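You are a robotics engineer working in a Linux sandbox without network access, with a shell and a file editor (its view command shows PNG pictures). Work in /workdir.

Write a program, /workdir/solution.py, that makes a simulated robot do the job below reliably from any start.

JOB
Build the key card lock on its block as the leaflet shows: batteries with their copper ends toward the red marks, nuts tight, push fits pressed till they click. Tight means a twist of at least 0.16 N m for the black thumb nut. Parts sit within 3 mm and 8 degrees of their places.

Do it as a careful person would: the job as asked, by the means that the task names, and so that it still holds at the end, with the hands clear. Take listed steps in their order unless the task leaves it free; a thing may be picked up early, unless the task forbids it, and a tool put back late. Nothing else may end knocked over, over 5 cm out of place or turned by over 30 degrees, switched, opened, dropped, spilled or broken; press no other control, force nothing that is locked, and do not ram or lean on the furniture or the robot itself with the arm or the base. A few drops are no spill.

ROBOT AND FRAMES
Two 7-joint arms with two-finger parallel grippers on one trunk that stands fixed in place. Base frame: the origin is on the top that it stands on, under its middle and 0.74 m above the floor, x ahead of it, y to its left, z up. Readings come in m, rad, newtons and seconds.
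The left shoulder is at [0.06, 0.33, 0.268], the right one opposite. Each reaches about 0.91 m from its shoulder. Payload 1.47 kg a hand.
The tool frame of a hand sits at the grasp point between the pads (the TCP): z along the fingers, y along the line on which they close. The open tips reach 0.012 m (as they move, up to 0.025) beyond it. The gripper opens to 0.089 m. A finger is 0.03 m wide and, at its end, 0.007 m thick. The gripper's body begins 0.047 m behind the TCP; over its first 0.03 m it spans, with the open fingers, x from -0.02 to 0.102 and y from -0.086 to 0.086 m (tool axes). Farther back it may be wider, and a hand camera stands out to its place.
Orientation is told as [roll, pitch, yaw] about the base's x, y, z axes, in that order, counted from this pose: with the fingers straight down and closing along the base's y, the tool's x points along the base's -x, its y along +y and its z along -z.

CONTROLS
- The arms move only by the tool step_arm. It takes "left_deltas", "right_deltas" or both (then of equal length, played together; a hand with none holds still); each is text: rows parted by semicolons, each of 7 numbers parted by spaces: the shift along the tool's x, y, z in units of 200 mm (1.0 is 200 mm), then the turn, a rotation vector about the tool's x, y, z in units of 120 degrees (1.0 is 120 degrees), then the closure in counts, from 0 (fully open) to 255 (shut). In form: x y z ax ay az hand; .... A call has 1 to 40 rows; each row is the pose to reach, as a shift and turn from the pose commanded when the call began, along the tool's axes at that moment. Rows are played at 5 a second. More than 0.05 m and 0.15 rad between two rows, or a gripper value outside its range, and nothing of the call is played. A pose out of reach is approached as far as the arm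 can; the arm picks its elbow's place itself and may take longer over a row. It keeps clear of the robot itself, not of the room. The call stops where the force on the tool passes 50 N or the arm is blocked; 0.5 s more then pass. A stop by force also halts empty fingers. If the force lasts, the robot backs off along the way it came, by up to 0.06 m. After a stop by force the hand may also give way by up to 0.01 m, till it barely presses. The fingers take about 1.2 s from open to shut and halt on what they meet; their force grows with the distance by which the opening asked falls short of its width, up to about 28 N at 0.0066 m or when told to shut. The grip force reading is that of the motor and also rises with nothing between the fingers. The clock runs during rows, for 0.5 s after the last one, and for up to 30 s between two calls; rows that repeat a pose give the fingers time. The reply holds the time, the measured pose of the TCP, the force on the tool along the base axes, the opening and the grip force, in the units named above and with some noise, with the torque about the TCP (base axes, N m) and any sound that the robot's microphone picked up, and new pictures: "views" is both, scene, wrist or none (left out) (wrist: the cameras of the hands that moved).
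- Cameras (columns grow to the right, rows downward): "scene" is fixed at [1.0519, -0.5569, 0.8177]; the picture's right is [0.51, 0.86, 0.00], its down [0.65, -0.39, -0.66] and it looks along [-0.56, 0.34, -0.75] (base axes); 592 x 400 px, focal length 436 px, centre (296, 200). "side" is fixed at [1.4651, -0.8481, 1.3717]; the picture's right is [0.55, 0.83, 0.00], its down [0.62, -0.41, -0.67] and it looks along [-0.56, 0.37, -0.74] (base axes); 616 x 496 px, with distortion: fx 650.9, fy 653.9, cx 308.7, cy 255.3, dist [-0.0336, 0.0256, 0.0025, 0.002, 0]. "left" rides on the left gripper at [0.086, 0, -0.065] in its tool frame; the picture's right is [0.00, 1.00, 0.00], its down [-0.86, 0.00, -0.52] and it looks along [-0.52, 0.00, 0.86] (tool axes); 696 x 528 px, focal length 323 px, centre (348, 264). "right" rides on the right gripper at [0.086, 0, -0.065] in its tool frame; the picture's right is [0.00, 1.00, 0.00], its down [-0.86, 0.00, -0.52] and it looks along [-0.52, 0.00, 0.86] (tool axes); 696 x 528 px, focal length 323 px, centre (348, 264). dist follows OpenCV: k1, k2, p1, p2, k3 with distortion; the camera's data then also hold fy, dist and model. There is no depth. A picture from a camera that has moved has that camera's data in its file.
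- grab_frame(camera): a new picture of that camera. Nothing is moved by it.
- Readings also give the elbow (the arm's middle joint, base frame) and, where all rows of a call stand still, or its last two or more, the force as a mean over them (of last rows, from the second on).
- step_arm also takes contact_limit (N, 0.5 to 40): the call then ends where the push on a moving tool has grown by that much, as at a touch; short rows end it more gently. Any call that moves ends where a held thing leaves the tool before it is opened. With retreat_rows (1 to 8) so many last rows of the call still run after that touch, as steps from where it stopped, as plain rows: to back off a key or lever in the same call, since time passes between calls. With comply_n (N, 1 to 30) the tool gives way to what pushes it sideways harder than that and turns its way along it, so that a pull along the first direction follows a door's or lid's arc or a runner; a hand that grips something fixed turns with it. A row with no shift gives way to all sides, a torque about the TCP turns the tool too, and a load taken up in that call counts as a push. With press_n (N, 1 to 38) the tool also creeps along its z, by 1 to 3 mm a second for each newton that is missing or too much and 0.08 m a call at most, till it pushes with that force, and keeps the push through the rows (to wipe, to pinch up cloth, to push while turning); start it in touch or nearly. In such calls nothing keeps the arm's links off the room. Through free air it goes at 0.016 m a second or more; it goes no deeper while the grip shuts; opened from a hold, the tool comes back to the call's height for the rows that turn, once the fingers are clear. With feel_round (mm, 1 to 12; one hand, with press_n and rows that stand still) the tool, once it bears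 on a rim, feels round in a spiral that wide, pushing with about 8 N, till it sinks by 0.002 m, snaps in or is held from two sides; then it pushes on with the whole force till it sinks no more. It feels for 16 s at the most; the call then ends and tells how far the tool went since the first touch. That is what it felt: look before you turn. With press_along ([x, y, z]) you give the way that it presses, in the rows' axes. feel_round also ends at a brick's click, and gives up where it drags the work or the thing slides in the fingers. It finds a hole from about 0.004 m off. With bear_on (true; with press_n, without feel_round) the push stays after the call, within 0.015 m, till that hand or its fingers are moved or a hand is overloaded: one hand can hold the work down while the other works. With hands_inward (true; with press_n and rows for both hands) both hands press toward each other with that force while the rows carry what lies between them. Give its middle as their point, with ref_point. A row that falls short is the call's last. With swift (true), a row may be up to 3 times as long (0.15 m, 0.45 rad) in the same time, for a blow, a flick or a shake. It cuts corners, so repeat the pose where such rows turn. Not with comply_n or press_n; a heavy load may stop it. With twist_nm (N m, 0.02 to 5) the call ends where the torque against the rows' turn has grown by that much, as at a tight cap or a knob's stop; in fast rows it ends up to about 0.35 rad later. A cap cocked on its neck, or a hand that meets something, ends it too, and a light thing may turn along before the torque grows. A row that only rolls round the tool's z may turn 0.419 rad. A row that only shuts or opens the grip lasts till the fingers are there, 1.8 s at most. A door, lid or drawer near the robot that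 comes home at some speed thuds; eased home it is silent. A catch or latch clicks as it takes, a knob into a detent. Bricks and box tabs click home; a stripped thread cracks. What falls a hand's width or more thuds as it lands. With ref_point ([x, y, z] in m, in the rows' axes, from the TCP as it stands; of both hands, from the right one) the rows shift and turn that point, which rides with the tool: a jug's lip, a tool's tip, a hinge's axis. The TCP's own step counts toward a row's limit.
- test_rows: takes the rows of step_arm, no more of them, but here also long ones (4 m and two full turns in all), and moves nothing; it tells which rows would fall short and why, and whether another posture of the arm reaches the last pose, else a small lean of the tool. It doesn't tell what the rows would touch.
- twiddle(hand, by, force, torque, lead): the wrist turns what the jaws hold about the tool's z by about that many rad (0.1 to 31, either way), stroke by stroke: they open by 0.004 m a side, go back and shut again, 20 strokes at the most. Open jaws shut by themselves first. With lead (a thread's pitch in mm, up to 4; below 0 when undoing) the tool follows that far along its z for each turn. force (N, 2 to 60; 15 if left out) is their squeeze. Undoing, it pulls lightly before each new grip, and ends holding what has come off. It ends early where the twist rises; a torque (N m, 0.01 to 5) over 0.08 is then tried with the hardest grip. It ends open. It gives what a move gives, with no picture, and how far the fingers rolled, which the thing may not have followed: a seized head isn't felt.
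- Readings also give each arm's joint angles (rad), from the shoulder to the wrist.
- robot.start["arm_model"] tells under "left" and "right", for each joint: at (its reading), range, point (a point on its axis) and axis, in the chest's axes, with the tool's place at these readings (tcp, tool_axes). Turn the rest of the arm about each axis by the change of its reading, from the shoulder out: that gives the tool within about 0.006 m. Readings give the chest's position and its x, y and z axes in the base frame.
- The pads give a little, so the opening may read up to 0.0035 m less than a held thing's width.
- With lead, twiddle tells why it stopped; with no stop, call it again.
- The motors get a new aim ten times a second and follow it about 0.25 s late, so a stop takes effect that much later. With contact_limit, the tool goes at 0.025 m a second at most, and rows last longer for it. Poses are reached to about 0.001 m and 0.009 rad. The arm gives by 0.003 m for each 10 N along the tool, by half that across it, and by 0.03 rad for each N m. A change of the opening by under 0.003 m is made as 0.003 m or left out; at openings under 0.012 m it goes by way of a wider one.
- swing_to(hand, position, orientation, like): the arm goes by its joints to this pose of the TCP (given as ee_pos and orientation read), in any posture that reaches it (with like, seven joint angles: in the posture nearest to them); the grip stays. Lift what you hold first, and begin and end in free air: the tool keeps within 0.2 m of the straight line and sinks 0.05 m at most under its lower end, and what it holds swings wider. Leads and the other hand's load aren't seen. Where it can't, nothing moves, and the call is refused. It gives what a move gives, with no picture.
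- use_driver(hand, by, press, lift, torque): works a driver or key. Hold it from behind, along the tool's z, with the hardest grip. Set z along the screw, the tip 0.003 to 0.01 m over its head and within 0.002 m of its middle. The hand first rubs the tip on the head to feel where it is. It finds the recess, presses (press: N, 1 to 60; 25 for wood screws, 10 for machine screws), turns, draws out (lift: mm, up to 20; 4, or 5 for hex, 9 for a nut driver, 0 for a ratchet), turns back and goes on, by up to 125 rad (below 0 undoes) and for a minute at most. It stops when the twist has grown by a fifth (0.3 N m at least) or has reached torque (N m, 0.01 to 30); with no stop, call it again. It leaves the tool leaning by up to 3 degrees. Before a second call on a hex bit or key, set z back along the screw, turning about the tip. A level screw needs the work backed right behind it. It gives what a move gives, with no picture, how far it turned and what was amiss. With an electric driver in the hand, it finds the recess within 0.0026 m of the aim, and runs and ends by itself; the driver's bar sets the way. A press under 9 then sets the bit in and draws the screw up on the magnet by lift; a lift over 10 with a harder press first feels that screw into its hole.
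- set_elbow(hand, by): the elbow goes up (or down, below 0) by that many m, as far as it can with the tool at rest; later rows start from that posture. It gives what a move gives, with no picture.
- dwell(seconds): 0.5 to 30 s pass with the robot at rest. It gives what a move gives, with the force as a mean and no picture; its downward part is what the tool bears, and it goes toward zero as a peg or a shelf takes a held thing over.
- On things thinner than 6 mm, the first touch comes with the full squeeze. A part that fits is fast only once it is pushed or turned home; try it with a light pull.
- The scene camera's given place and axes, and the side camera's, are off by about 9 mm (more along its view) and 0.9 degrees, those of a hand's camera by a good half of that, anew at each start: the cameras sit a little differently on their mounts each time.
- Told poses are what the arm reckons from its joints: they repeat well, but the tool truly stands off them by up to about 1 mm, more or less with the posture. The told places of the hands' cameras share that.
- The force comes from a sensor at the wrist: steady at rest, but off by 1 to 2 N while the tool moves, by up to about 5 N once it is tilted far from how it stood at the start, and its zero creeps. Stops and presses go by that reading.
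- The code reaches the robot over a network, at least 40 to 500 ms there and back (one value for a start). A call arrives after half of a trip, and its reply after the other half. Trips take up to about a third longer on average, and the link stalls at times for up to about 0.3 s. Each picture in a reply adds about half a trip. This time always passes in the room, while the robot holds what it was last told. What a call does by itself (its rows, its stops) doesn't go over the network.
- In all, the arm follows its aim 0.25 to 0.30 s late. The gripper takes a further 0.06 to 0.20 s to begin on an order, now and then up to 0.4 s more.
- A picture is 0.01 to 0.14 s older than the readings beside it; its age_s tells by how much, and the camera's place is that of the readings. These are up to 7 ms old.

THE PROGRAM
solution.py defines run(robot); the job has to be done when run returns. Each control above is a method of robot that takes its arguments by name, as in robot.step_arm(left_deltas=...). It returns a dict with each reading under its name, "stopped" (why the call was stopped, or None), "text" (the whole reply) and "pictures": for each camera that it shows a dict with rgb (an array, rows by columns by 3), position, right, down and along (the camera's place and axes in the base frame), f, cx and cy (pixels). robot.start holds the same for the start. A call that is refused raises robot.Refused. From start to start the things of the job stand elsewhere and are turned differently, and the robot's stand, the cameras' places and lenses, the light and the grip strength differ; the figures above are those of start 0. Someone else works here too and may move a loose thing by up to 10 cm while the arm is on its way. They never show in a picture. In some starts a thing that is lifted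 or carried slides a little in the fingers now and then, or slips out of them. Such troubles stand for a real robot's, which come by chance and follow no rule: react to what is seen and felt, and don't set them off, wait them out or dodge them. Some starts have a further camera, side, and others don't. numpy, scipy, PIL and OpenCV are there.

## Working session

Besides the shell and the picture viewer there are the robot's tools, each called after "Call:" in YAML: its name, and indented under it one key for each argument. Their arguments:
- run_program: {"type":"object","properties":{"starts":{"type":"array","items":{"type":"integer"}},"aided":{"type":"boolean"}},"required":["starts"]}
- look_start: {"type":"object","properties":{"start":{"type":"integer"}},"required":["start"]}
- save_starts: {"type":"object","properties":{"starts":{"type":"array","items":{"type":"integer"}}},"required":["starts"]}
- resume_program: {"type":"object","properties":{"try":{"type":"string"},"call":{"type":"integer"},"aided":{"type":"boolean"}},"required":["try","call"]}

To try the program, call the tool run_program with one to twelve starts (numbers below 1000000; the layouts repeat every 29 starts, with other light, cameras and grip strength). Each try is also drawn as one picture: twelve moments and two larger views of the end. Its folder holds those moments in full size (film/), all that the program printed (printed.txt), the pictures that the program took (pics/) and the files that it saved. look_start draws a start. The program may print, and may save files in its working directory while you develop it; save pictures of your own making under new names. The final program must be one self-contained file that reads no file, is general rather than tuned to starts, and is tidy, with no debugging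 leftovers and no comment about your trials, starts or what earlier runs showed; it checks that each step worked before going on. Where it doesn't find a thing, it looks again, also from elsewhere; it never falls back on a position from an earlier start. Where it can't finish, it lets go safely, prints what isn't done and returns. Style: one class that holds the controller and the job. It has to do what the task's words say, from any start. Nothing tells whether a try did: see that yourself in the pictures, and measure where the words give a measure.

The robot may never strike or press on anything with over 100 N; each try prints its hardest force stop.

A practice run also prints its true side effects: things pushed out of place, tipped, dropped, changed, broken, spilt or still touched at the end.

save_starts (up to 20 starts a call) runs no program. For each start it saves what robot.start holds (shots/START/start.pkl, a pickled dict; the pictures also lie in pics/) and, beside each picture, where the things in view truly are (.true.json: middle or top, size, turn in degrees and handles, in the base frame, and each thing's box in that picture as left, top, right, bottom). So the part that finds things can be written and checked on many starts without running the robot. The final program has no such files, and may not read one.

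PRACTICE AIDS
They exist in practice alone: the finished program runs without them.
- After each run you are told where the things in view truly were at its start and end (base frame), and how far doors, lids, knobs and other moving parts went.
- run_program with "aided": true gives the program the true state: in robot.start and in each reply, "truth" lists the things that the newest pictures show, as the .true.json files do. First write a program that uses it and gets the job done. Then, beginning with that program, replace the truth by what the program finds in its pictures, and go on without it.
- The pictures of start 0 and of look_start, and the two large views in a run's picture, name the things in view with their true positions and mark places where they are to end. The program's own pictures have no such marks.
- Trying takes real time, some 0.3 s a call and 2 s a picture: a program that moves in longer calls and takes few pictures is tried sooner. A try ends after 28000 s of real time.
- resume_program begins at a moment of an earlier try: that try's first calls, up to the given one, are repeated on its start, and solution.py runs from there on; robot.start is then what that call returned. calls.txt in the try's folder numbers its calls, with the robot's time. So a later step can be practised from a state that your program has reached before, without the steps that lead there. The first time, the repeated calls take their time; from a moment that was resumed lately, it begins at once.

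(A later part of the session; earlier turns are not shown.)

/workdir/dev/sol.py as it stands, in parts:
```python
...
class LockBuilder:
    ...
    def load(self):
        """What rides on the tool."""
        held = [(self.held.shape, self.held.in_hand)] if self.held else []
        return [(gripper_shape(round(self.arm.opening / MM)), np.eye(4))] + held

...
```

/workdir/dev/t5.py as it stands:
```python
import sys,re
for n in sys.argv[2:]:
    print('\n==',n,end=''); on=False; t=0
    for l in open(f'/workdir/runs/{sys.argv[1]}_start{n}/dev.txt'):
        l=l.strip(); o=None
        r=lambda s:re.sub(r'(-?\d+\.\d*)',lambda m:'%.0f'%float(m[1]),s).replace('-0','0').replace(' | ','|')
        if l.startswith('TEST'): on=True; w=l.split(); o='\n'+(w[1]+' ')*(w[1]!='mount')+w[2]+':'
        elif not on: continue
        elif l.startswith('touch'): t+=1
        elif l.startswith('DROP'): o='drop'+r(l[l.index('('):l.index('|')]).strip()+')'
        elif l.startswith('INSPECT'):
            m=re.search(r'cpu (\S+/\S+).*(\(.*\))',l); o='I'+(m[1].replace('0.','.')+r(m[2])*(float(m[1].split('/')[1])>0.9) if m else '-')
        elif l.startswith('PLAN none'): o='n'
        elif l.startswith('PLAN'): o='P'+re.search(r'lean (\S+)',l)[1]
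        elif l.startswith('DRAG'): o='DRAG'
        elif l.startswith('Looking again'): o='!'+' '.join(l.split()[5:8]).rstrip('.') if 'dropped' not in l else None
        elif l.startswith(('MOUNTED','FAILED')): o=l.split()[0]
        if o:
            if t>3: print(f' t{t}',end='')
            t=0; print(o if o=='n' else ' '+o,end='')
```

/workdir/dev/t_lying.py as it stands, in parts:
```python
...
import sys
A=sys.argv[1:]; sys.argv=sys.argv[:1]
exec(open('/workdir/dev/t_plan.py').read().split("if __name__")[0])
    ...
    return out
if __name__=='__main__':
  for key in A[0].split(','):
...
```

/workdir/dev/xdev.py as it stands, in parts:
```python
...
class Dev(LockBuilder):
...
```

Call:
run_program:
  starts: [144,145,146,147,148,149,150,154,165,167]
  aided: true

```text
start 144: the program ran to its end; ended at 1007 s after 565 calls; force stops 0; side effects: none; picture: runs/030_start144/film.png
truly, at the start (base frame, m): lock test block middle [0.533, -0.165, 0.051], turned 0.0 degrees; brass follower middle [0.773, -0.194, 0.015], turned -20.0 degrees; square spindle middle [0.778, -0.281, 0.033], turned 0.0 degrees; lock cover middle [0.533, -0.282, 0.025], turned 0.0 degrees; battery holder middle [0.247, -0.318, 0.016], turned 4.0 degrees; lock battery middle [0.203, -0.191, 0.015], turned 0.0 degrees; lock battery middle [0.288, -0.192, 0.015], turned 180.0 degrees; lock battery middle [0.203, -0.246, 0.015], turned 180.0 degrees; lock battery middle [0.288, -0.247, 0.015], turned 0.0 degrees; card reader module middle [0.393, -0.364, 0.019], turned 0.0 degrees; clutch motor middle [0.472, -0.365, 0.017], turned 70.0 degrees; black thumb nut middle [0.557, -0.365, 0.015], turned 0.0 degrees; black thumb nut middle [0.619, -0.365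, 0.015], turned 0.0 degrees; lever handle middle [0.853, -0.251, 0.029], turned 0.0 degrees; privacy turn middle [0.687, -0.366, 0.02], turned 30.0 degrees; door lock leaflet middle [0.646, 0.056, 0.133], turned 0.0 degrees
truly, at the end (base frame, m): lock test block middle [0.533, -0.165, 0.051], turned 0.0 degrees; brass follower middle [0.627, -0.165, 0.058], turned -1.0 degrees; square spindle middle [0.632, -0.167, 0.077], turned 89.0 degrees; lock cover middle [0.534, -0.165, 0.065], turned -1.0 degrees; battery holder middle [0.248, -0.318, 0.016], turned 4.0 degrees; lock battery middle [0.203, -0.191, 0.015], turned 0.0 degrees; lock battery middle [0.288, -0.192, 0.015], turned 180.0 degrees; lock battery middle [0.203, -0.246, 0.015], turned 180.0 degrees; lock battery middle [0.288, -0.247, 0.015], turned 0.0 degrees; card reader module middle [0.393, -0.364, 0.019], turned 0.0 degrees; clutch motor middle [0.472, -0.365, 0.017], turned 70.0 degrees; black thumb nut middle [0.557, -0.365, 0.015], turned 0.0 degrees; black thumb nut middle [0.619, -0.365, 0.015], turned 0.0 degrees; lever handle middle [0.63, -0.219, 0.099], turned -1.0 degrees; privacy turn middle [0.671, -0.166, 0.094], turned -1.0 degrees; door lock kit board middle [0.533, -0.24, 0.016], turned 0.0 degrees

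start 145: the program ran to its end; ended at 1572 s after 999 calls; force stops 0; side effects: none; picture: runs/030_start145/film.png
truly, at the start (base frame, m): lock test block middle [0.581, -0.098, 0.051], turned 8.0 degrees; brass follower middle [0.822, -0.091, 0.015], turned -12.0 degrees; square spindle middle [0.84, -0.176, 0.033], turned 8.0 degrees; lock cover middle [0.598, -0.213, 0.025], turned 8.0 degrees; battery holder middle [0.321, -0.292, 0.016], turned 12.0 degrees; lock battery middle [0.258, -0.173, 0.015], turned 8.0 degrees; lock battery middle [0.342, -0.161, 0.015], turned -172.0 degrees; lock battery middle [0.266, -0.228, 0.015], turned -172.0 degrees; lock battery middle [0.35, -0.215, 0.015], turned 8.0 degrees; card reader module middle [0.472, -0.316, 0.019], turned 8.0 degrees; clutch motor middle [0.55, -0.304, 0.017], turned 78.0 degrees; black thumb nut middle [0.634, -0.292, 0.015], turned 8.0 degrees; black thumb nut middle [0.696, -0.283, 0.015], turned 8.0 degrees; lever handle middle [0.909, -0.135, 0.029], turned 8.0 degrees; privacy turn middle [0.763, -0.273, 0.02], turned 38.0 degrees; door lock leaflet middle [0.492, 0.119, 0.133], turned 5.0 degrees
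truly, at the end (base frame, m): lock test block middle [0.581, -0.098, 0.051], turned 8.0 degrees; brass follower middle [0.822, -0.091, 0.015], turned -12.0 degrees; square spindle middle [0.84, -0.176, 0.033], turned 8.0 degrees; lock cover middle [0.598, -0.213, 0.025], turned 8.0 degrees; battery holder middle [0.505, -0.109, 0.059], turned 8.0 degrees; lock battery middle [0.478, -0.122, 0.062], turned 8.0 degrees; lock battery middle [0.532, -0.096, 0.062], turned 8.0 degrees; lock battery middle [0.534, -0.113, 0.062], turned 8.0 degrees; lock battery middle [0.476, -0.104, 0.062], turned 8.0 degrees; card reader module middle [0.592, -0.096, 0.061], turned 8.0 degrees; clutch motor middle [0.587, -0.166, 0.024], turned -32.0 degrees; black thumb nut middle [0.634, -0.292, 0.015], turned 8.0 degrees; black thumb nut middle [0.696, -0.283, 0.015], turned 8.0 degrees; lever handle middle [0.91, -0.135, 0.029], turned 8.0 degrees; privacy turn middle [0.763, -0.273, 0.02], turned 38.0 degrees; door lock kit board middle [0.592, -0.172, 0.016], turned 8.0 degrees

start 146: the program ran to its end; ended at 1006 s after 607 calls; force stops 0; side effects: none; picture: runs/030_start146/film.png
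truly, at the start (base frame, m): lock test block middle [0.526, -0.096, 0.051], turned 9.0 degrees; brass follower middle [0.767, -0.085, 0.015], turned -11.0 degrees; square spindle middle [0.786, -0.17, 0.033], turned 9.0 degrees; lock cover middle [0.545, -0.212, 0.025], turned 9.0 degrees; battery holder middle [0.27, -0.295, 0.016], turned 13.0 degrees; lock battery middle [0.205, -0.178, 0.015], turned 9.0 degrees; lock battery middle [0.288, -0.164, 0.015], turned -171.0 degrees; lock battery middle [0.213, -0.232, 0.015], turned -171.0 degrees; lock battery middle [0.297, -0.218, 0.015], turned 9.0 degrees; card reader module middle [0.421, -0.316, 0.019], turned 9.0 degrees; clutch motor middle [0.499, -0.303, 0.017], turned 79.0 degrees; black thumb nut middle [0.583, -0.289, 0.015], turned 9.0 degrees; black thumb nut middle [0.644, -0.279, 0.015], turned 9.0 degrees; lever handle middle [0.855, -0.127, 0.029], turned 9.0 degrees; privacy turn middle [0.711, -0.268, 0.02], turned 39.0 degrees; door lock leaflet middle [0.503, 0.139, 0.133], turned 6.0 degrees
truly, at the end (base frame, m): lock test block middle [0.526, -0.096, 0.051], turned 9.0 degrees; brass follower middle [0.767, -0.085, 0.015], turned -11.0 degrees; square spindle middle [0.786, -0.17, 0.033], turned 9.0 degrees; lock cover middle [0.545, -0.212, 0.025], turned 9.0 degrees; battery holder middle [0.45, -0.109, 0.059], turned 9.0 degrees; lock battery middle [0.423, -0.122, 0.062], turned 9.0 degrees; lock battery middle [0.476, -0.095, 0.062], turned 9.0 degrees; lock battery middle [0.479, -0.113, 0.062], turned 10.0 degrees; lock battery middle [0.421, -0.104, 0.062], turned 9.0 degrees; card reader module middle [0.537, -0.094, 0.061], turned 9.0 degrees; clutch motor middle [0.582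, -0.087, 0.06], turned 9.0 degrees; black thumb nut middle [0.583, -0.289, 0.015], turned 9.0 degrees; black thumb nut middle [0.644, -0.279, 0.015], turned 9.0 degrees; lever handle middle [0.855, -0.127, 0.029], turned 9.0 degrees; privacy turn middle [0.711, -0.268, 0.02], turned 39.0 degrees; door lock kit board middle [0.538, -0.17, 0.016], turned 9.0 degrees

start 147: the program ran to its end; ended at 1748 s after 896 calls; force stops 0; side effects: none; picture: runs/030_start147/film.png
truly, at the start (base frame, m): lock test block middle [0.574, -0.222, 0.051], turned -4.0 degrees; brass follower middle [0.811, -0.268, 0.015], turned -24.0 degrees; square spindle middle [0.81, -0.355, 0.033], turned -4.0 degrees; lock cover middle [0.565, -0.339, 0.025], turned -4.0 degrees; battery holder middle [0.278, -0.355, 0.016], turned 0.0 degrees; lock battery middle [0.243, -0.225, 0.015], turned -4.0 degrees; lock battery middle [0.328, -0.232, 0.015], turned 176.0 degrees; lock battery middle [0.239, -0.28, 0.015], turned 176.0 degrees; lock battery middle [0.324, -0.287, 0.015], turned -4.0 degrees; card reader module middle [0.421, -0.411, 0.019], turned -4.0 degrees; clutch motor middle [0.499, -0.417, 0.017], turned 66.0 degrees; black thumb nut middle [0.584, -0.423, 0.015], turned -4.0 degrees; black thumb nut middle [0.646, -0.428, 0.015], turned -4.0 degrees; lever handle middle [0.887, -0.329, 0.029], turned -4.0 degrees; privacy turn middle [0.714, -0.433, 0.02], turned 26.0 degrees; door lock leaflet middle [0.664, 0.001, 0.133], turned -9.0 degrees
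truly, at the end (base frame, m): lock test block middle [0.574, -0.222, 0.051], turned -4.0 degrees; brass follower middle [0.668, -0.229, 0.058], turned -4.0 degrees; square spindle middle [0.515, -0.386, 0.016], turned 89.0 degrees; lock cover middle [0.574, -0.222, 0.065], turned -4.0 degrees; battery holder middle [0.278, -0.355, 0.016], turned 0.0 degrees; lock battery middle [0.243, -0.225, 0.015], turned -4.0 degrees; lock battery middle [0.328, -0.232, 0.015], turned 176.0 degrees; lock battery middle [0.239, -0.28, 0.015], turned 176.0 degrees; lock battery middle [0.324, -0.287, 0.015], turned -4.0 degrees; card reader module middle [0.421, -0.411, 0.019], turned -4.0 degrees; clutch motor middle [0.499, -0.417, 0.017], turned 66.0 degrees; black thumb nut middle [0.584, -0.423, 0.015], turned -4.0 degrees; black thumb nut middle [0.646, -0.428, 0.015], turned -4.0 degrees; lever handle middle [0.68, -0.269, 0.059], turned -3.0 degrees; privacy turn middle [0.712, -0.232, 0.094], turned -4.0 degrees; door lock kit board middle [0.569, -0.297, 0.016], turned -4.0 degrees

start 148: the program ran to its end; ended at 1764 s after 880 calls; force stops 0; side effects: none; picture: runs/030_start148/film.png
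truly, at the start (base frame, m): lock test block middle [0.555, -0.109, 0.051], turned 10.0 degrees; brass follower middle [0.796, -0.097, 0.015], turned -10.0 degrees; square spindle middle [0.816, -0.182, 0.033], turned 10.0 degrees; lock cover middle [0.574, -0.224, 0.025], turned 10.0 degrees; battery holder middle [0.3, -0.309, 0.016], turned 14.0 degrees; lock battery middle [0.234, -0.191, 0.015], turned 10.0 degrees; lock battery middle [0.318, -0.177, 0.015], turned -170.0 degrees; lock battery middle [0.243, -0.245, 0.015], turned -170.0 degrees; lock battery middle [0.327, -0.231, 0.015], turned 10.0 degrees; card reader module middle [0.451, -0.329, 0.019], turned 10.0 degrees; clutch motor middle [0.529, -0.316, 0.017], turned 80.0 degrees; black thumb nut middle [0.613, -0.302, 0.015], turned 10.0 degrees; black thumb nut middle [0.674, -0.291, 0.015], turned 10.0 degrees; lever handle middle [0.884, -0.139, 0.029], turned 10.0 degrees; privacy turn middle [0.741, -0.28, 0.02], turned 40.0 degrees; door lock leaflet middle [0.501, 0.142, 0.133], turned 0.0 degrees
truly, at the end (base frame, m): lock test block middle [0.555, -0.109, 0.051], turned 10.0 degrees; brass follower middle [0.796, -0.097, 0.015], turned -10.0 degrees; square spindle middle [0.816, -0.182, 0.033], turned 10.0 degrees; lock cover middle [0.574, -0.224, 0.025], turned 10.0 degrees; battery holder middle [0.479, -0.121, 0.059], turned 10.0 degrees; lock battery middle [0.509, -0.125, 0.062], turned 10.0 degrees; lock battery middle [0.471, 0.033, 0.007], turned 0.0 degrees; lock battery middle [0.45, -0.117, 0.062], turned 10.0 degrees; lock battery middle [0.453, -0.135, 0.062], turned 10.0 degrees; card reader module middle [0.451, -0.329, 0.019], turned 10.0 degrees; clutch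 motor middle [0.529, -0.316, 0.017], turned 80.0 degrees; black thumb nut middle [0.613, -0.302, 0.015], turned 10.0 degrees; black thumb nut middle [0.674, -0.291, 0.015], turned 10.0 degrees; lever handle middle [0.885, -0.139, 0.029], turned 10.0 degrees; privacy turn middle [0.741, -0.28, 0.02], turned 40.0 degrees; door lock kit board middle [0.567, -0.183, 0.016], turned 10.0 degrees

start 149: the program ran to its end; ended at 798 s after 462 calls; force stops 0; side effects: none; picture: runs/030_start149/film.png
truly, at the start (base frame, m): lock test block middle [0.559, -0.105, 0.051], turned 7.0 degrees; brass follower middle [0.8, -0.106, 0.015], turned -13.0 degrees; square spindle middle [0.815, -0.191, 0.033], turned 7.0 degrees; lock cover middle [0.572, -0.221, 0.025], turned 7.0 degrees; battery holder middle [0.294, -0.292, 0.016], turned 11.0 degrees; lock battery middle [0.234, -0.171, 0.015], turned 7.0 degrees; lock battery middle [0.319, -0.161, 0.015], turned -173.0 degrees; lock battery middle [0.24, -0.226, 0.015], turned -173.0 degrees; lock battery middle [0.325, -0.216, 0.015], turned 7.0 degrees; card reader module middle [0.444, -0.32, 0.019], turned 7.0 degrees; clutch motor middle [0.522, -0.311, 0.017], turned 77.0 degrees; black thumb nut middle [0.607, -0.301, 0.015], turned 7.0 degrees; black thumb nut middle [0.668, -0.294, 0.015], turned 7.0 degrees; lever handle middle [0.886, -0.152, 0.029], turned 7.0 degrees; privacy turn middle [0.736, -0.286, 0.02], turned 37.0 degrees; door lock leaflet middle [0.584, 0.161, 0.133], turned 0.0 degrees
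truly, at the end (base frame, m): lock test block middle [0.559, -0.105, 0.051], turned 7.0 degrees; brass follower middle [0.652, -0.095, 0.058], turned 6.0 degrees; square spindle middle [0.658, -0.094, 0.076], turned 6.0 degrees; lock cover middle [0.559, -0.105, 0.065], turned 6.0 degrees; battery holder middle [0.294, -0.292, 0.016], turned 11.0 degrees; lock battery middle [0.234, -0.171, 0.015], turned 7.0 degrees; lock battery middle [0.319, -0.161, 0.015], turned -173.0 degrees; lock battery middle [0.241, -0.226, 0.015], turned -173.0 degrees; lock battery middle [0.325, -0.216, 0.015], turned 7.0 degrees; card reader module middle [0.444, -0.32, 0.019], turned 7.0 degrees; clutch motor middle [0.522, -0.311, 0.017], turned 77.0 degrees; black thumb nut middle [0.607, -0.301, 0.015], turned 7.0 degrees; black thumb nut middle [0.668, -0.294, 0.015], turned 7.0 degrees; lever handle middle [0.921, -0.155, 0.019], turned -72.0 degrees; privacy turn middle [0.696, -0.089, 0.094], turned 6.0 degrees; door lock kit board middle [0.567, -0.18, 0.016], turned 7.0 degrees

start 150: the program ran to its end; ended at 756 s after 405 calls; force stops 0; side effects: none; picture: runs/030_start150/film.png
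truly, at the start (base frame, m): lock test block middle [0.536, -0.228, 0.051], turned -5.0 degrees; brass follower middle [0.773, -0.275, 0.015], turned -25.0 degrees; square spindle middle [0.771, -0.362, 0.033], turned -5.0 degrees; lock cover middle [0.527, -0.344, 0.025], turned -5.0 degrees; battery holder middle [0.24, -0.359, 0.016], turned -1.0 degrees; lock battery middle [0.205, -0.229, 0.015], turned -5.0 degrees; lock battery middle [0.29, -0.236, 0.015], turned 175.0 degrees; lock battery middle [0.201, -0.284, 0.015], turned 175.0 degrees; lock battery middle [0.286, -0.291, 0.015], turned -5.0 degrees; card reader module middle [0.382, -0.416, 0.019], turned -5.0 degrees; clutch motor middle [0.461, -0.422, 0.017], turned 65.0 degrees; black thumb nut middle [0.545, -0.429, 0.015], turned -5.0 degrees; black thumb nut middle [0.607, -0.434, 0.015], turned -5.0 degrees; lever handle middle [0.849, -0.337, 0.029], turned -5.0 degrees; privacy turn middle [0.675, -0.44, 0.02], turned 25.0 degrees; door lock leaflet middle [0.591, 0.016, 0.133], turned -9.0 degrees
truly, at the end (base frame, m): lock test block middle [0.537, -0.228, 0.051], turned -5.0 degrees; brass follower middle [0.629, -0.235, 0.058], turned -4.0 degrees; square spindle middle [0.635, -0.237, 0.077], turned -4.0 degrees; lock cover middle [0.536, -0.228, 0.065], turned -5.0 degrees; battery holder middle [0.24, -0.359, 0.016], turned -1.0 degrees; lock battery middle [0.205, -0.229, 0.015], turned -5.0 degrees; lock battery middle [0.29, -0.236, 0.015], turned 175.0 degrees; lock battery middle [0.201, -0.284, 0.015], turned 175.0 degrees; lock battery middle [0.286, -0.291, 0.015], turned -5.0 degrees; card reader module middle [0.382, -0.416, 0.019], turned -5.0 degrees; clutch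 motor middle [0.461, -0.422, 0.017], turned 65.0 degrees; black thumb nut middle [0.545, -0.429, 0.015], turned -5.0 degrees; black thumb nut middle [0.607, -0.434, 0.015], turned -5.0 degrees; lever handle middle [0.631, -0.289, 0.099], turned -4.0 degrees; privacy turn middle [0.674, -0.239, 0.094], turned -5.0 degrees; door lock kit board middle [0.53, -0.303, 0.016], turned -5.0 degrees

start 154: the program ran to its end; ended at 534 s after 304 calls; force stops 0; side effects: none; picture: runs/030_start154/film.png
truly, at the start (base frame, m): lock test block middle [0.528, 0.159, 0.051], turned 81.0 degrees; brass follower middle [0.594, 0.391, 0.015], turned 61.0 degrees; square spindle middle [0.681, 0.382, 0.033], turned 81.0 degrees; lock cover middle [0.643, 0.14, 0.025], turned 81.0 degrees; battery holder middle [0.635, -0.147, 0.016], turned 85.0 degrees; lock battery middle [0.503, -0.171, 0.015], turned 81.0 degrees; lock battery middle [0.516, -0.087, 0.015], turned -99.0 degrees; lock battery middle [0.557, -0.18, 0.015], turned -99.0 degrees; lock battery middle [0.571, -0.096, 0.015], turned 81.0 degrees; card reader module middle [0.703, -0.01, 0.019], turned 81.0 degrees; clutch motor middle [0.716, 0.068, 0.017], turned 151.0 degrees; black thumb nut middle [0.729, 0.152, 0.015], turned 81.0 degrees; black thumb nut middle [0.739, 0.213, 0.015], turned 81.0 degrees; lever handle middle [0.662, 0.461, 0.029], turned 81.0 degrees; privacy turn middle [0.75, 0.28, 0.02], turned 111.0 degrees; door lock leaflet middle [0.29, 0.328, 0.133], turned 88.0 degrees
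truly, at the end (base frame, m): lock test block middle [0.528, 0.159, 0.051], turned 81.0 degrees; brass follower middle [0.542, 0.251, 0.058], turned 80.0 degrees; square spindle middle [0.545, 0.256, 0.077], turned 80.0 degrees; lock cover middle [0.528, 0.16, 0.065], turned 80.0 degrees; battery holder middle [0.635, -0.147, 0.016], turned 85.0 degrees; lock battery middle [0.503, -0.171, 0.015], turned 81.0 degrees; lock battery middle [0.516, -0.087, 0.015], turned -99.0 degrees; lock battery middle [0.557, -0.18, 0.015], turned -99.0 degrees; lock battery middle [0.571, -0.096, 0.015], turned 81.0 degrees; card reader module middle [0.703, -0.01, 0.019], turned 81.0 degrees; clutch motor middle [0.716, 0.068, 0.017], turned 151.0 degrees; black thumb nut middle [0.729, 0.152, 0.015], turned 81.0 degrees; black thumb nut middle [0.739, 0.213, 0.015], turned 81.0 degrees; lever handle middle [0.595, 0.247, 0.101], turned 80.0 degrees; privacy turn middle [0.55, 0.295, 0.094], turned 81.0 degrees; door lock kit board middle [0.602, 0.147, 0.016], turned 81.0 degrees

start 165: the program ran to its end; ended at 756 s after 373 calls; force stops 0; side effects: none; picture: runs/030_start165/film.png
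truly, at the start (base frame, m): lock test block middle [0.486, -0.204, 0.051], turned 96.0 degrees; brass follower middle [0.49, 0.037, 0.015], turned 76.0 degrees; square spindle middle [0.576, 0.051, 0.033], turned 96.0 degrees; lock cover middle [0.602, -0.192, 0.025], turned 96.0 degrees; battery holder middle [0.669, -0.472, 0.016], turned 100.0 degrees; lock battery middle [0.547, -0.529, 0.015], turned 96.0 degrees; lock battery middle [0.539, -0.445, 0.015], turned -84.0 degrees; lock battery middle [0.602, -0.524, 0.015], turned -84.0 degrees; lock battery middle [0.593, -0.439, 0.015], turned 96.0 degrees; card reader module middle [0.699, -0.322, 0.019], turned 96.0 degrees; clutch motor middle [0.691, -0.244, 0.017], turned 166.0 degrees; black thumb nut middle [0.683, -0.159, 0.015], turned 96.0 degrees; black thumb nut middle [0.676, -0.097, 0.015], turned 96.0 degrees; lever handle middle [0.537, 0.123, 0.029], turned 96.0 degrees; privacy turn middle [0.669, -0.03, 0.02], turned 126.0 degrees; door lock leaflet middle [0.218, -0.26, 0.133], turned 97.0 degrees
truly, at the end (base frame, m): lock test block middle [0.486, -0.204, 0.051], turned 96.0 degrees; brass follower middle [0.477, -0.111, 0.058], turned 95.0 degrees; square spindle middle [0.478, -0.106, 0.077], turned 95.0 degrees; lock cover middle [0.486, -0.204, 0.065], turned 96.0 degrees; battery holder middle [0.669, -0.472, 0.016], turned 100.0 degrees; lock battery middle [0.547, -0.529, 0.015], turned 96.0 degrees; lock battery middle [0.539, -0.445, 0.015], turned -84.0 degrees; lock battery middle [0.602, -0.524, 0.015], turned -84.0 degrees; lock battery middle [0.593, -0.439, 0.015], turned 96.0 degrees; card reader module middle [0.699, -0.322, 0.019], turned 96.0 degrees; clutch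 motor middle [0.691, -0.244, 0.017], turned 166.0 degrees; black thumb nut middle [0.482, -0.165, 0.089], turned 101.0 degrees; black thumb nut middle [0.676, -0.097, 0.015], turned 96.0 degrees; lever handle middle [0.529, -0.101, 0.1], turned 95.0 degrees; privacy turn middle [0.472, -0.067, 0.094], turned 95.0 degrees; door lock kit board middle [0.561, -0.196, 0.016], turned 96.0 degrees

start 167: the program ran to its end; ended at 601 s after 339 calls; force stops 0; side effects: none; picture: runs/030_start167/film.png
truly, at the start (base frame, m): lock test block middle [0.474, 0.083, 0.051], turned 164.0 degrees; brass follower middle [0.251, 0.175, 0.015], turned 144.0 degrees; square spindle middle [0.269, 0.26, 0.033], turned 164.0 degrees; lock cover middle [0.506, 0.195, 0.025], turned 164.0 degrees; battery holder middle [0.79, 0.155, 0.016], turned 168.0 degrees; lock battery middle [0.799, 0.02, 0.015], turned 164.0 degrees; lock battery middle [0.717, 0.043, 0.015], turned -16.0 degrees; lock battery middle [0.814, 0.073, 0.015], turned -16.0 degrees; lock battery middle [0.732, 0.096, 0.015], turned 164.0 degrees; card reader module middle [0.662, 0.238, 0.019], turned 164.0 degrees; clutch motor middle [0.586, 0.259, 0.017], turned -126.0 degrees; black thumb nut middle [0.504, 0.282, 0.015], turned 164.0 degrees; black thumb nut middle [0.444, 0.299, 0.015], turned 164.0 degrees; lever handle middle [0.189, 0.251, 0.029], turned 164.0 degrees; privacy turn middle [0.379, 0.317, 0.02], turned -166.0 degrees; door lock leaflet middle [0.354, -0.122, 0.133], turned 166.0 degrees
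truly, at the end (base frame, m): lock test block middle [0.474, 0.083, 0.051], turned 164.0 degrees; brass follower middle [0.384, 0.108, 0.058], turned 164.0 degrees; square spindle middle [0.379, 0.111, 0.077], turned 164.0 degrees; lock cover middle [0.474, 0.084, 0.065], turned 164.0 degrees; battery holder middle [0.79, 0.155, 0.016], turned 168.0 degrees; lock battery middle [0.799, 0.02, 0.015], turned 164.0 degrees; lock battery middle [0.717, 0.043, 0.015], turned -16.0 degrees; lock battery middle [0.814, 0.073, 0.015], turned -16.0 degrees; lock battery middle [0.732, 0.096, 0.015], turned 164.0 degrees; card reader module middle [0.662, 0.238, 0.019], turned 164.0 degrees; clutch motor middle [0.586, 0.259, 0.017], turned -126.0 degrees; black thumb nut middle [0.504, 0.282, 0.015], turned 164.0 degrees; black thumb nut middle [0.444, 0.299, 0.015], turned 164.0 degrees; lever handle middle [0.393, 0.16, 0.1], turned 164.0 degrees; privacy turn middle [0.341, 0.12, 0.094], turned 164.0 degrees; door lock kit board middle [0.494, 0.155, 0.016], turned 164.0 degrees
```

```bash
cd /workdir; python3 dev/t5.py 030 144 145 146 147 148 149 150 154 165 167; echo; grep -h FINAL runs/030_start*/dev.txt | sed 's/.*\(lever[^|]*\).*/\1/'
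```

```text
== 144 
follower: P15/15 MOUNTED 
spindle: P7/7 drop(241 -112 60) I.77/1.09(245 -110 27|6 120 -15)nnn P18/18 P38/53 !had to be I.78/1.17(-42 -171 8|-35 96 -84)n P60/30 P0/0 !had to be I.86/1.35(-16 -186 0|0 0 46) P0/0 MOUNTED 
shove cover: 
cover: P0/0 !is not where I.73/1.24(1 -104 0|0 0 2) P0/0 !slipped out I.74/1.21(1 -104 0|0 0 1) P0/0 MOUNTED 
turn: P0/0 MOUNTED 
lever: P30/30 drop(314 -33 60) I.78/1.36(260 -64 12|-30 84 9)n P21/21 P39/90 !had to be I.78/1.37(-59 -86 12|-12 90 13) P39/90 MOUNTED P1/1
== 145 
holder: P0/0 MOUNTED 
battery: P0/0 drop(-236 -28 61) I.93/1.66(-236 -28 0|-2 -22 166) P8/8 !slipped out I.89/1.62(-244 -69 0|0 0 -180)nn P0/0 MOUNTED 
battery:nn P7/8 drop(-313 -79 60) I.81/1.57(-277 -118 0|0 0 -76)nn P0/0 MOUNTED 
battery:nn P7/7 P0/15 !had to be I.95/1.70(-255 -192 3|6 86 150) P0/15 drop(-237 -79 61) I.95/1.64(-257 -207 5|-8 -105 137) P7/17 !is not where I.93/1.67(-240 -181 9|105 -8 -6) P0/15 !has something in I.91/1.65(-243 -194 5|-75 6 -8) P0/15 DRAG !had to be I.91/1.65(-239 -172 0|0 0 -9) P0/15 MOUNTED 
battery: P0/15 drop(-243 -197 66) I.94/1.68(-246 -207 13|28 167 45) P0/15 MOUNTED 
reader: P0/0 drop(-139 -200 22) I.82/1.31(-138 -201 0|0 0 -1) P0/0 MOUNTED 
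motor: P0/0 drop(-2 -100 61) I.80/1.17(-10 -76 16|-85 31 -31)nnnnnnn DRAG !cannot be gripped I.78/1.18(-10 -75 17|-84 32 -33)nnnnnnn DRAG !cannot be gripped I.67/1.03(2 -61 16|-40 -105 104)nnnnnnnnnnnnnnnnn DRAG !cannot be gripped I.82/1.14(-10 -75 16|-84 32 -32)nnnnnnn DRAG !cannot be gripped I.78/1.18(-10 -75 16|-84 32 -33)nnnnnnn DRAG !cannot be gripped I.80/1.21(-10 -75 16|-84 32 -32)nnnnnnn DRAG FAILED
== 146 
holder: P8/8 MOUNTED 
battery: P0/0 drop(-240 -28 61) I.86/1.55(-234 -63 12|21 -160 -66)nn P15/15 MOUNTED 
battery:nn P15/15 drop(-288 -73 61) I.81/1.38(-283 -74 11|1 100 121)nn P16/21 MOUNTED 
battery:nnn P7/7 P0/15 !had to be I.91/1.61(-255 -204 13|51 -158 -42) P0/15 drop(-202 -57 64) I.87/1.60(-203 -57 0|0 0 1) P0/15 MOUNTED 
battery: P0/15 drop(-254 -205 36) I.89/1.60(-225 -244 9|41 -121 -93) P0/15 MOUNTED 
reader: P0/0 drop(-135 -196 59) I.83/1.28(-135 -197 0|0 0 2) P0/0 MOUNTED 
motor: P0/0 drop(-57 -194 60) I.85/1.34(-59 -192 0|0 0 91) P0/0 MOUNTED
== 147 
follower: P23/23 MOUNTED 
spindle: P15/15 drop(233 -106 60) I.89/1.47(225 -112 8|59 -83 -83)nn P0/0nn P7/7nn P7/7nn P0/0nnn !had to be I.80/1.11(-72 -170 8|54 79 59)nnn DRAG !cannot be gripped I.79/1.07(-72 -170 9|-17 88 -11)nnn DRAG !cannot be gripped I.80/1.13(-72 -170 9|119 22 120)nnn DRAG !cannot be gripped I.81/1.26(-72 -170 8|119 22 120)nnn DRAG !cannot be gripped I.82/1.13(-72 -170 9|119 22 120)nnn DRAG FAILED 
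shove cover: 
cover: P0/0 !is not where I.83/1.34(-71 -170 8|54 78 59) I.77/1.37(0 -87 0|0 0 2)nn DRAG !had to be I.70/1.26(8 -103 0|0 0 2) P0/0 MOUNTED 
turn: P0/0 MOUNTED 
put lever: P31/31 
lever: P30/30 !is not where I.70/1.32(269 -50 3|14 1 5) P33/30 !did not come I.67/.97(111 4 87|61 7 -2) I.20/-.12 I.41/.53 P7/60 !did not come I.55/.89 I.44/.68 I- I.37/.57 P55/17 !is not where I.85/1.20(105 2 86|62 24 0) P15/54 FAILED
== 148 
holder: P8/8 MOUNTED 
battery: P0/0 drop(-175 -19 65) I.75/1.33(-164 -19 53|-101 -100 42)n P0/0 MOUNTED 
battery: P0/30 drop(-81 -15 100) I.79/1.45(-42 -78 0|0 0 2)n P8/7 !slipped out I.84/1.50(-259 -1 0|-15 0 0)n P0/0 MOUNTED 
battery:n P15/21 drop(-142 -8 88) I.69/1.24(-153 -14 60|-30 99 -62)nnnnnnn P55/55 P0/15 !has something in I.70/1.20(-144 -15 53|31 20 -116)nn P61/30 P0/15 DRAG !had to be I.72/1.27(-156 -33 43|6 4 -113)nn P14/14 P0/15 !had to be I.69/1.37(-257 -201 0|0 0 -98)n P0/15 MOUNTED 
battery:n P7/7 P0/15 !had to be I.80/1.50(-258 -206 12|-135 11 -4) P0/15 drop(-59 -4 101) I.75/1.10(-63 -9 49|0 0 -179)nn DRAG !cannot be gripped I.36/.43 I.36/.36 !is not to I.30/.43 I.15/.29 I.20/.22 !is not to I.33/.43 I.37/.64 FAILED
== 149 
follower: P23/23 MOUNTED 
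spindle: P15/15 MOUNTED 
cover: P0/0 MOUNTED 
turn: P0/0 drop(154 -194 61) I.83/1.41(154 -194 0|0 0 29) P0/0 t4 MOUNTED 
lever: P45/45 drop(303 -32 63) I.73/1.42(364 -38 12|10 -90 8)nnnn DRAG !cannot be gripped I.73/1.42(364 -39 12|10 -90 8)nnnn DRAG !cannot be gripped I.72/1.42(363 -38 12|10 -90 8)nnnn DRAG !cannot be gripped I.72/1.43(363 -39 12|10 -90 8)nnnn DRAG !cannot be gripped I.72/1.42(364 -39 12|10 -90 8)nnnn DRAG !cannot be gripped I.73/1.44(363 -38 12|10 -90 8)nnnn DRAG FAILED
== 150 
follower: P7/7 !is not where I.81/1.43(224 -93 0|0 0 -4) P8/7 t5 MOUNTED 
spindle: P7/8 drop(201 -80 62) I.76/1.31(202 -80 0|0 0 0) P0/0 MOUNTED 
cover: P0/0 MOUNTED 
turn: P0/0 MOUNTED 
lever: P31/31 drop(254 -23 74) I.69/1.23(210 -63 12|-20 88 22)n P15/15 P39/90 !had to be I.76/1.31(-63 -107 12|-37 85 39) P39/90 MOUNTED P1/1
== 154 
follower: P0/0 MOUNTED 
spindle: P0/0 MOUNTED 
cover: P0/0 MOUNTED 
turn: P0/0 t5 MOUNTED 
put lever: P7/7 
lever: P0/0 !is not where I.57/1.01(291 -102 3|14 0 1) I.60/.98(290 -102 4|14 3 1) I.63/1.13(291 -102 3|14 0 1) P16/17 t6 MOUNTED P2/2
== 165 
follower: P0/0 MOUNTED 
spindle: P0/0 drop(245 -115 21) I.87/1.33(245 -115 0|0 0 -94) P0/0 MOUNTED 
cover: P0/0 MOUNTED 
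nut: P0/0 drop(26 -194 61) I.90/1.61(26 -190 -1|0 0 -124) P0/0 MOUNTED 
turn: P0/0 t4 MOUNTED 
lever: P0/0 drop(320 -35 22) I.74/1.19(323 -44 5|2 26 -4) P13/17 MOUNTED P1/1
== 167 
follower: P8/8 MOUNTED 
spindle: P8/7 drop(223 -98 62) I.83/1.15(223 -98 0|0 0 -162) P0/0 MOUNTED 
shove cover: 
cover: P0/0 !is not where I.90/1.63(-1 -96 0|0 0 -2) P0/0 MOUNTED 
turn: P0/0 MOUNTED 
lever: P21/21 !slipped out I.73/1.29(321 -44 0|0 0 1) P21/21 MOUNTED P2/2
lever -2.0 -6.3 -4.7 y-1 t6 
lever -0.0 -4.9 -4.7 y1 t6 
lever -1.6 -4.8 -2.6 y-1 t4 
lever -1.1 -5.9 -3.7 y-1 t5 
lever 0.1 -4.0 -3.7 y0 t4 
```

```bash
cd /workdir; ls runs/030_start149/cp_* runs/030_start145/cp_*motor* runs/030_start147/cp_*spindle* runs/030_start148/cp_* | tr '\n' ' '; cat > dev/cp.py <<'EOF'
import sys
A=sys.argv[1:]; sys.argv=['x','lever']
exec(open('/workdir/dev/t_lying.py').read().replace("if __name__=='__main__':","if 0:").replace('A=sys.argv[1:]','_A=A; A=["lever"]')); A=_A
def from_cp(run,n,name):
    d=Dev(SimpleNamespace(start={},Refused=Exception),f'/workdir/runs/{run}_start{n}/cp_{name}.pkl'); return d
def from_view(run,n,cp,call):
    d=from_cp(run,n,cp); f=open(f'/workdir/runs/{run}_start{n}/views.pkl','rb')
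    while (r:=pickle.load(f))['call']<call: pass
    return d,r
say=lambda *a: (sys.stdout.write(' '.join(map(str,a))+'\n'),sys.stdout.flush())
EOF
cat dev/s1_geo.py | sed -n 1,221p
```

```text
runs/030_start145/cp_730_motor.pkl runs/030_start145/cp_787_motor.pkl runs/030_start145/cp_827_motor.pkl runs/030_start145/cp_871_motor.pkl runs/030_start145/cp_911_motor.pkl runs/030_start145/cp_955_motor.pkl runs/030_start145/cp_995_motor.pkl runs/030_start147/cp_125_spindle.pkl runs/030_start147/cp_180_spindle.pkl runs/030_start147/cp_224_spindle.pkl runs/030_start147/cp_264_spindle.pkl runs/030_start147/cp_308_spindle.pkl runs/030_start147/cp_348_spindle.pkl runs/030_start147/cp_68_spindle.pkl runs/030_start148/cp_127_battery.pkl runs/030_start148/cp_152_battery.pkl runs/030_start148/cp_209_battery.pkl runs/030_start148/cp_260_battery.pkl runs/030_start148/cp_285_battery.pkl runs/030_start148/cp_342_battery.pkl runs/030_start148/cp_388_battery.pkl runs/030_start148/cp_438_battery.pkl runs/030_start148/cp_46_holder.pkl runs/030_start148/cp_493_battery.pkl runs/030_start148/cp_519_battery.pkl runs/030_start148/cp_578_battery.pkl runs/030_start148/cp_632_battery.pkl runs/030_start148/cp_70_battery.pkl runs/030_start148/cp_712_battery.pkl runs/030_start148/cp_796_battery.pkl runs/030_start148/cp_876_battery.pkl runs/030_start149/cp_108_turn.pkl runs/030_start149/cp_163_turn.pkl runs/030_start149/cp_193_lever.pkl runs/030_start149/cp_250_lever.pkl runs/030_start149/cp_290_lever.pkl runs/030_start149/cp_334_lever.pkl runs/030_start149/cp_374_lever.pkl runs/030_start149/cp_418_lever.pkl runs/030_start149/cp_458_lever.pkl runs/030_start149/cp_46_follower.pkl runs/030_start149/cp_66_spindle.pkl runs/030_start149/cp_88_cover.pkl """Builds the key card lock on its test block.

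Every thing of the kit is known by its shape, made of boxes and cylinders. The shapes are matched to the
pictures, first by their colours to find them and then by their edges to measure them. The hand cameras are
calibrated on the block. Lengths are in metres, except in the tables of shapes, which are in millimetres.
"""
from functools import lru_cache
from itertools import islice, product
from types import SimpleNamespace

import cv2
import numpy as np
from scipy.spatial.transform import Rotation

MM = 1e-3
DEG = np.pi / 180
DOWN = np.diag([-1.0, 1.0, -1.0])


# ---------------------------------------------------------------- frames

def rot(vector):
    return cv2.Rodrigues(np.asarray(vector, float))[0]


def rotvec(matrix):
    return Rotation.from_matrix(matrix[:3, :3]).as_rotvec()


def pose(xyz=(0, 0, 0), turn=(0, 0, 0)):
    frame = np.eye(4)
    frame[:3, :3] = turn if np.ndim(turn) == 2 else rot(turn)
    frame[:3, 3] = xyz
    return frame


def flat(x, y, z, yaw=0.0):
    return pose((x, y, z), (0, 0, yaw))


def inv(frame):
    return pose(-frame[:3, :3].T @ frame[:3, 3], frame[:3, :3].T)


def apply(frame, points):
    return np.asarray(points, float) @ frame[:3, :3].T + frame[:3, 3]


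def raised(frame, by):
    return pose((0, 0, by)) @ frame


def yaw_of(frame):
    return np.arctan2(frame[1, 0], frame[0, 0])


def slant(direction):
    """Angle between a direction and straight down."""
    return np.arccos(np.clip(-direction[2] / np.linalg.norm(direction), -1, 1))


def tilt_of(frame):
    return slant(-frame[:3, 2])


def wrap(angle):
    return (angle + np.pi) % (2 * np.pi) - np.pi


def gap(a, b):
    """Distance and angle between two poses."""
    return np.linalg.norm(a[:3, 3] - b[:3, 3]), np.linalg.norm(rotvec(inv(a) @ b))


def between(a, b, share):
    step = inv(a) @ b
    return a @ pose(step[:3, 3] * share, rotvec(step) * share)


# ---------------------------------------------------------------- shapes

# colour facing up, colour facing sideways, and by what factor it may be lighter or darker (metals mirror the room)
PAINT = {
    'mat': ((132, 140, 122), (90, 96, 83), 1.2), 'wood': ((95, 65, 42), (45, 36, 25), 1),
    'plate': ((180, 185, 180), (110, 113, 106), 1), 'black': ((28, 27, 26), (11, 11, 11), 1),
    'red': ((235, 80, 45), (120, 35, 15), 1), 'white': ((226, 225, 212), (200, 198, 188), 1),
    'blue': ((75, 138, 202), (30, 70, 115), 1), 'copper': ((100, 48, 10), (70, 38, 12), 1.5),
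    'green': ((14, 110, 50), (5, 60, 25), 1), 'orange': ((240, 150, 70), (110, 52, 11), 1),
    'steel': ((105, 95, 84), (110, 112, 100), 1.8), 'brass': ((115, 75, 8), (62, 48, 11), 1.5),
    'bronze': ((92, 72, 43), (69, 63, 37), 1.3), 'grey': ((56, 55, 53), (18, 19, 17), 1),
    'pine': ((180, 152, 110), (140, 115, 78), 1), 'hole': ((32, 28, 22), (32, 28, 22), 1),
}
PAINTS = list(PAINT)
FACING_UP, FACING_SIDE, SHINE = (np.array([PAINT[name][k] for name in PAINTS], float) for k in range(3))


def box(x0, x1, y0, y1, z0, z1, paint, weight=1.0):
    """A solid; its weight tells how much its edges count in a fit."""
    low, high = np.sort([[x0, y0, z0], [x1, y1, z1]], axis=0) * MM
    return low, high, -1, PAINTS.index(paint), weight


def cylinder(axis, u, v, radius, start, end, paint, weight=1.0):
    low, high = [u - radius, v - radius], [u + radius, v + radius]
    low.insert(axis, start)
    high.insert(axis, end)
    return np.array(low) * MM, np.array(high) * MM, axis, PAINTS.index(paint), weight


def rim(x0, x1, y, wall, z0, z1, paint, weight=1.0):
    return [box(x0, x0 + wall, -y, y, z0, z1, paint, weight), box(x1 - wall, x1, -y, y, z0, z1, paint, weight),
            box(x0, x1, -y, wall - y, z0, z1, paint, weight), box(x0, x1, y - wall, y, z0, z1, paint, weight)]


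def make_shape(solids, spacing=1.2 * MM):
    """A rigid thing, with points spread along the sharp edges of its solids."""
    low, high, axis, paint, weight = (np.array(column) for column in zip(*solids))
    mid, half, centre = (low + high) / 2, (high - low) / 2, (low.min(0) + high.max(0)) / 2
    counts = np.maximum(2, np.round(2 * half / spacing)).astype(int)
    points, tangents, owner, unit = [np.zeros((0, 3))], [np.zeros((0, 3))], [], np.eye(3)
    for k in np.flatnonzero(weight > 0):
        for a in (range(3) if axis[k] < 0 else [axis[k]]):
            b, c = (a + 1) % 3, (a + 2) % 3
            if axis[k] < 0:
                run = spread(counts[k, a]) * half[k, a] * unit[a]
                lines = [(run + sb * half[k, b] * unit[b] + sc * half[k, c] * unit[c], np.tile(unit[a], (len(run), 1)))
                         for sb in (-1, 1) for sc in (-1, 1)]
            else:
                angle = np.pi * spread(3 * counts[k, b] + 4)
                ring = half[k, b] * (np.cos(angle) * unit[b] + np.sin(angle) * unit[c])
                lines = [(ring + side * half[k, a] * unit[a], np.cos(angle) * unit[c] - np.sin(angle) * unit[b])
                         for side in (-1, 1)]
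            for line, tangent in lines:
                points.append(mid[k] + line)
                tangents.append(tangent)
                owner += [k] * len(line)
    points, signs = np.vstack(points), np.array(list(product((-1, 1), repeat=3)))
    corners = (mid[axis < 0, None] + half[axis < 0, None] * signs).reshape(-1, 3)
    return SimpleNamespace(solids=solids, mid=mid, half=half, axis=axis, paint=paint, weight=weight, counts=counts,
                           low=low.min(0), high=high.max(0), centre=centre, radius=np.linalg.norm(high.max(0) - centre),
                           points=points, tangents=np.vstack(tangents), owner=np.array(owner, int),
                           outline=np.vstack([corners, points[::len(points) // 250 + 1]]))


def spread(count):
    return ((np.arange(count) + 0.5) / count * 2 - 1)[:, None]


def edge_points(shape, eye):
    """Points on the sharp edges and on the outlines of the cylinders as seen from eye."""
    points, tangents, owner = [shape.points], [shape.tangents], [shape.owner]
    for k in np.flatnonzero((shape.weight > 0) & (shape.axis >= 0)):
        a = shape.axis[k]
        along, count = np.eye(3)[a], shape.counts[k, a]
        out = (eye - shape.mid[k]) * (1 - along)
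        ratio = shape.half[k, (a + 1) % 3] / (np.linalg.norm(out) + 1e-9)
        cos = min(1.0, ratio)
        for side in (-1, 1):
            outline = (cos * out + side * np.sqrt(1 - cos * cos) * np.cross(along, out)) * ratio
            points.append(shape.mid[k] + outline + spread(count) * shape.half[k, a] * along)
            tangents.append(np.tile(along, (count, 1)))
            owner.append(np.full(count, k))
    return np.vstack(points), np.vstack(tangents), np.concatenate(owner)


def cast(shape, eye, rays):
    """Distance, solid and surface normal at which each unit ray from eye first meets the shape."""
    best, which, normal = np.full(len(rays), np.inf), np.zeros(len(rays), int), np.zeros((len(rays), 3))
    for k, axis in enumerate(shape.axis):
        to, half = shape.mid[k] - eye, shape.half[k]
        near = np.flatnonzero(to @ to - np.maximum(rays @ to, 0) ** 2 <= half @ half)
        if not len(near):
            continue
        ray = rays[near] + 1e-12
        enter, leave = (to - np.sign(ray) * half) / ray, (to + np.sign(ray) * half) / ray
        b, c = (axis + 1) % 3, (axis + 2) % 3
        if axis >= 0:
            square, dot = ray[:, b] ** 2 + ray[:, c] ** 2, ray[:, b] * to[b] + ray[:, c] * to[c]
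            rest = dot * dot - square * (to[b] ** 2 + to[c] ** 2 - half[b] ** 2)
            root = np.sqrt(np.maximum(rest, 0))
            enter[:, b] = enter[:, c] = np.where(rest > 0, (dot - root) / square, np.inf)
            leave[:, b] = leave[:, c] = (dot + root) / square
        distance, face = enter.max(1), enter.argmax(1)
        hit = (distance < leave.min(1)) & (distance > 0) & (distance < best[near])
        distance, face, ray, near = distance[hit], face[hit], ray[hit], near[hit]
        facing = -np.eye(3)[face] * np.sign(ray)
        if axis >= 0:
            outward = (ray * distance[:, None] - to) * (1 - np.eye(3)[axis]) / half[b]
            facing = np.where((face == axis)[:, None], facing, outward)
        best[near], which[near], normal[near] = distance, k, facing
    return best, which, normal


def distances(scene, points, beyond=0.08):
    """Signed distance of each point from the nearest thing of a scene, a list of (shape, pose)."""
    least = np.full(len(points), beyond)
    for shape, frame in scene:
        local = apply(inv(frame), points)
        near = np.flatnonzero((np.maximum(shape.low - local, local - shape.high) < beyond).all(1))
        offset = np.abs(local[near, None] - shape.mid)
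        out = offset - shape.half
        for k in np.flatnonzero(shape.axis >= 0):
            b, c = (shape.axis[k] + 1) % 3, (shape.axis[k] + 2) % 3
            out[:, k, b], out[:, k, c] = np.hypot(offset[:, k, b], offset[:, k, c]) - shape.half[k, b], -1
        signed = np.linalg.norm(np.maximum(out, 0), axis=2) + np.minimum(out.max(2), 0)
        least[near] = np.minimum(least[near], signed.min(1))
    return least


def outline(scene):
    return np.vstack([apply(frame, shape.outline) for shape, frame in scene])


def riding(load, tool):
    return [(shape, tool @ frame) for shape, frame in load]


def clearance(scene, other):
    return min(distances(scene, outline(other)).min(), distances(other, outline(scene)).min())
```

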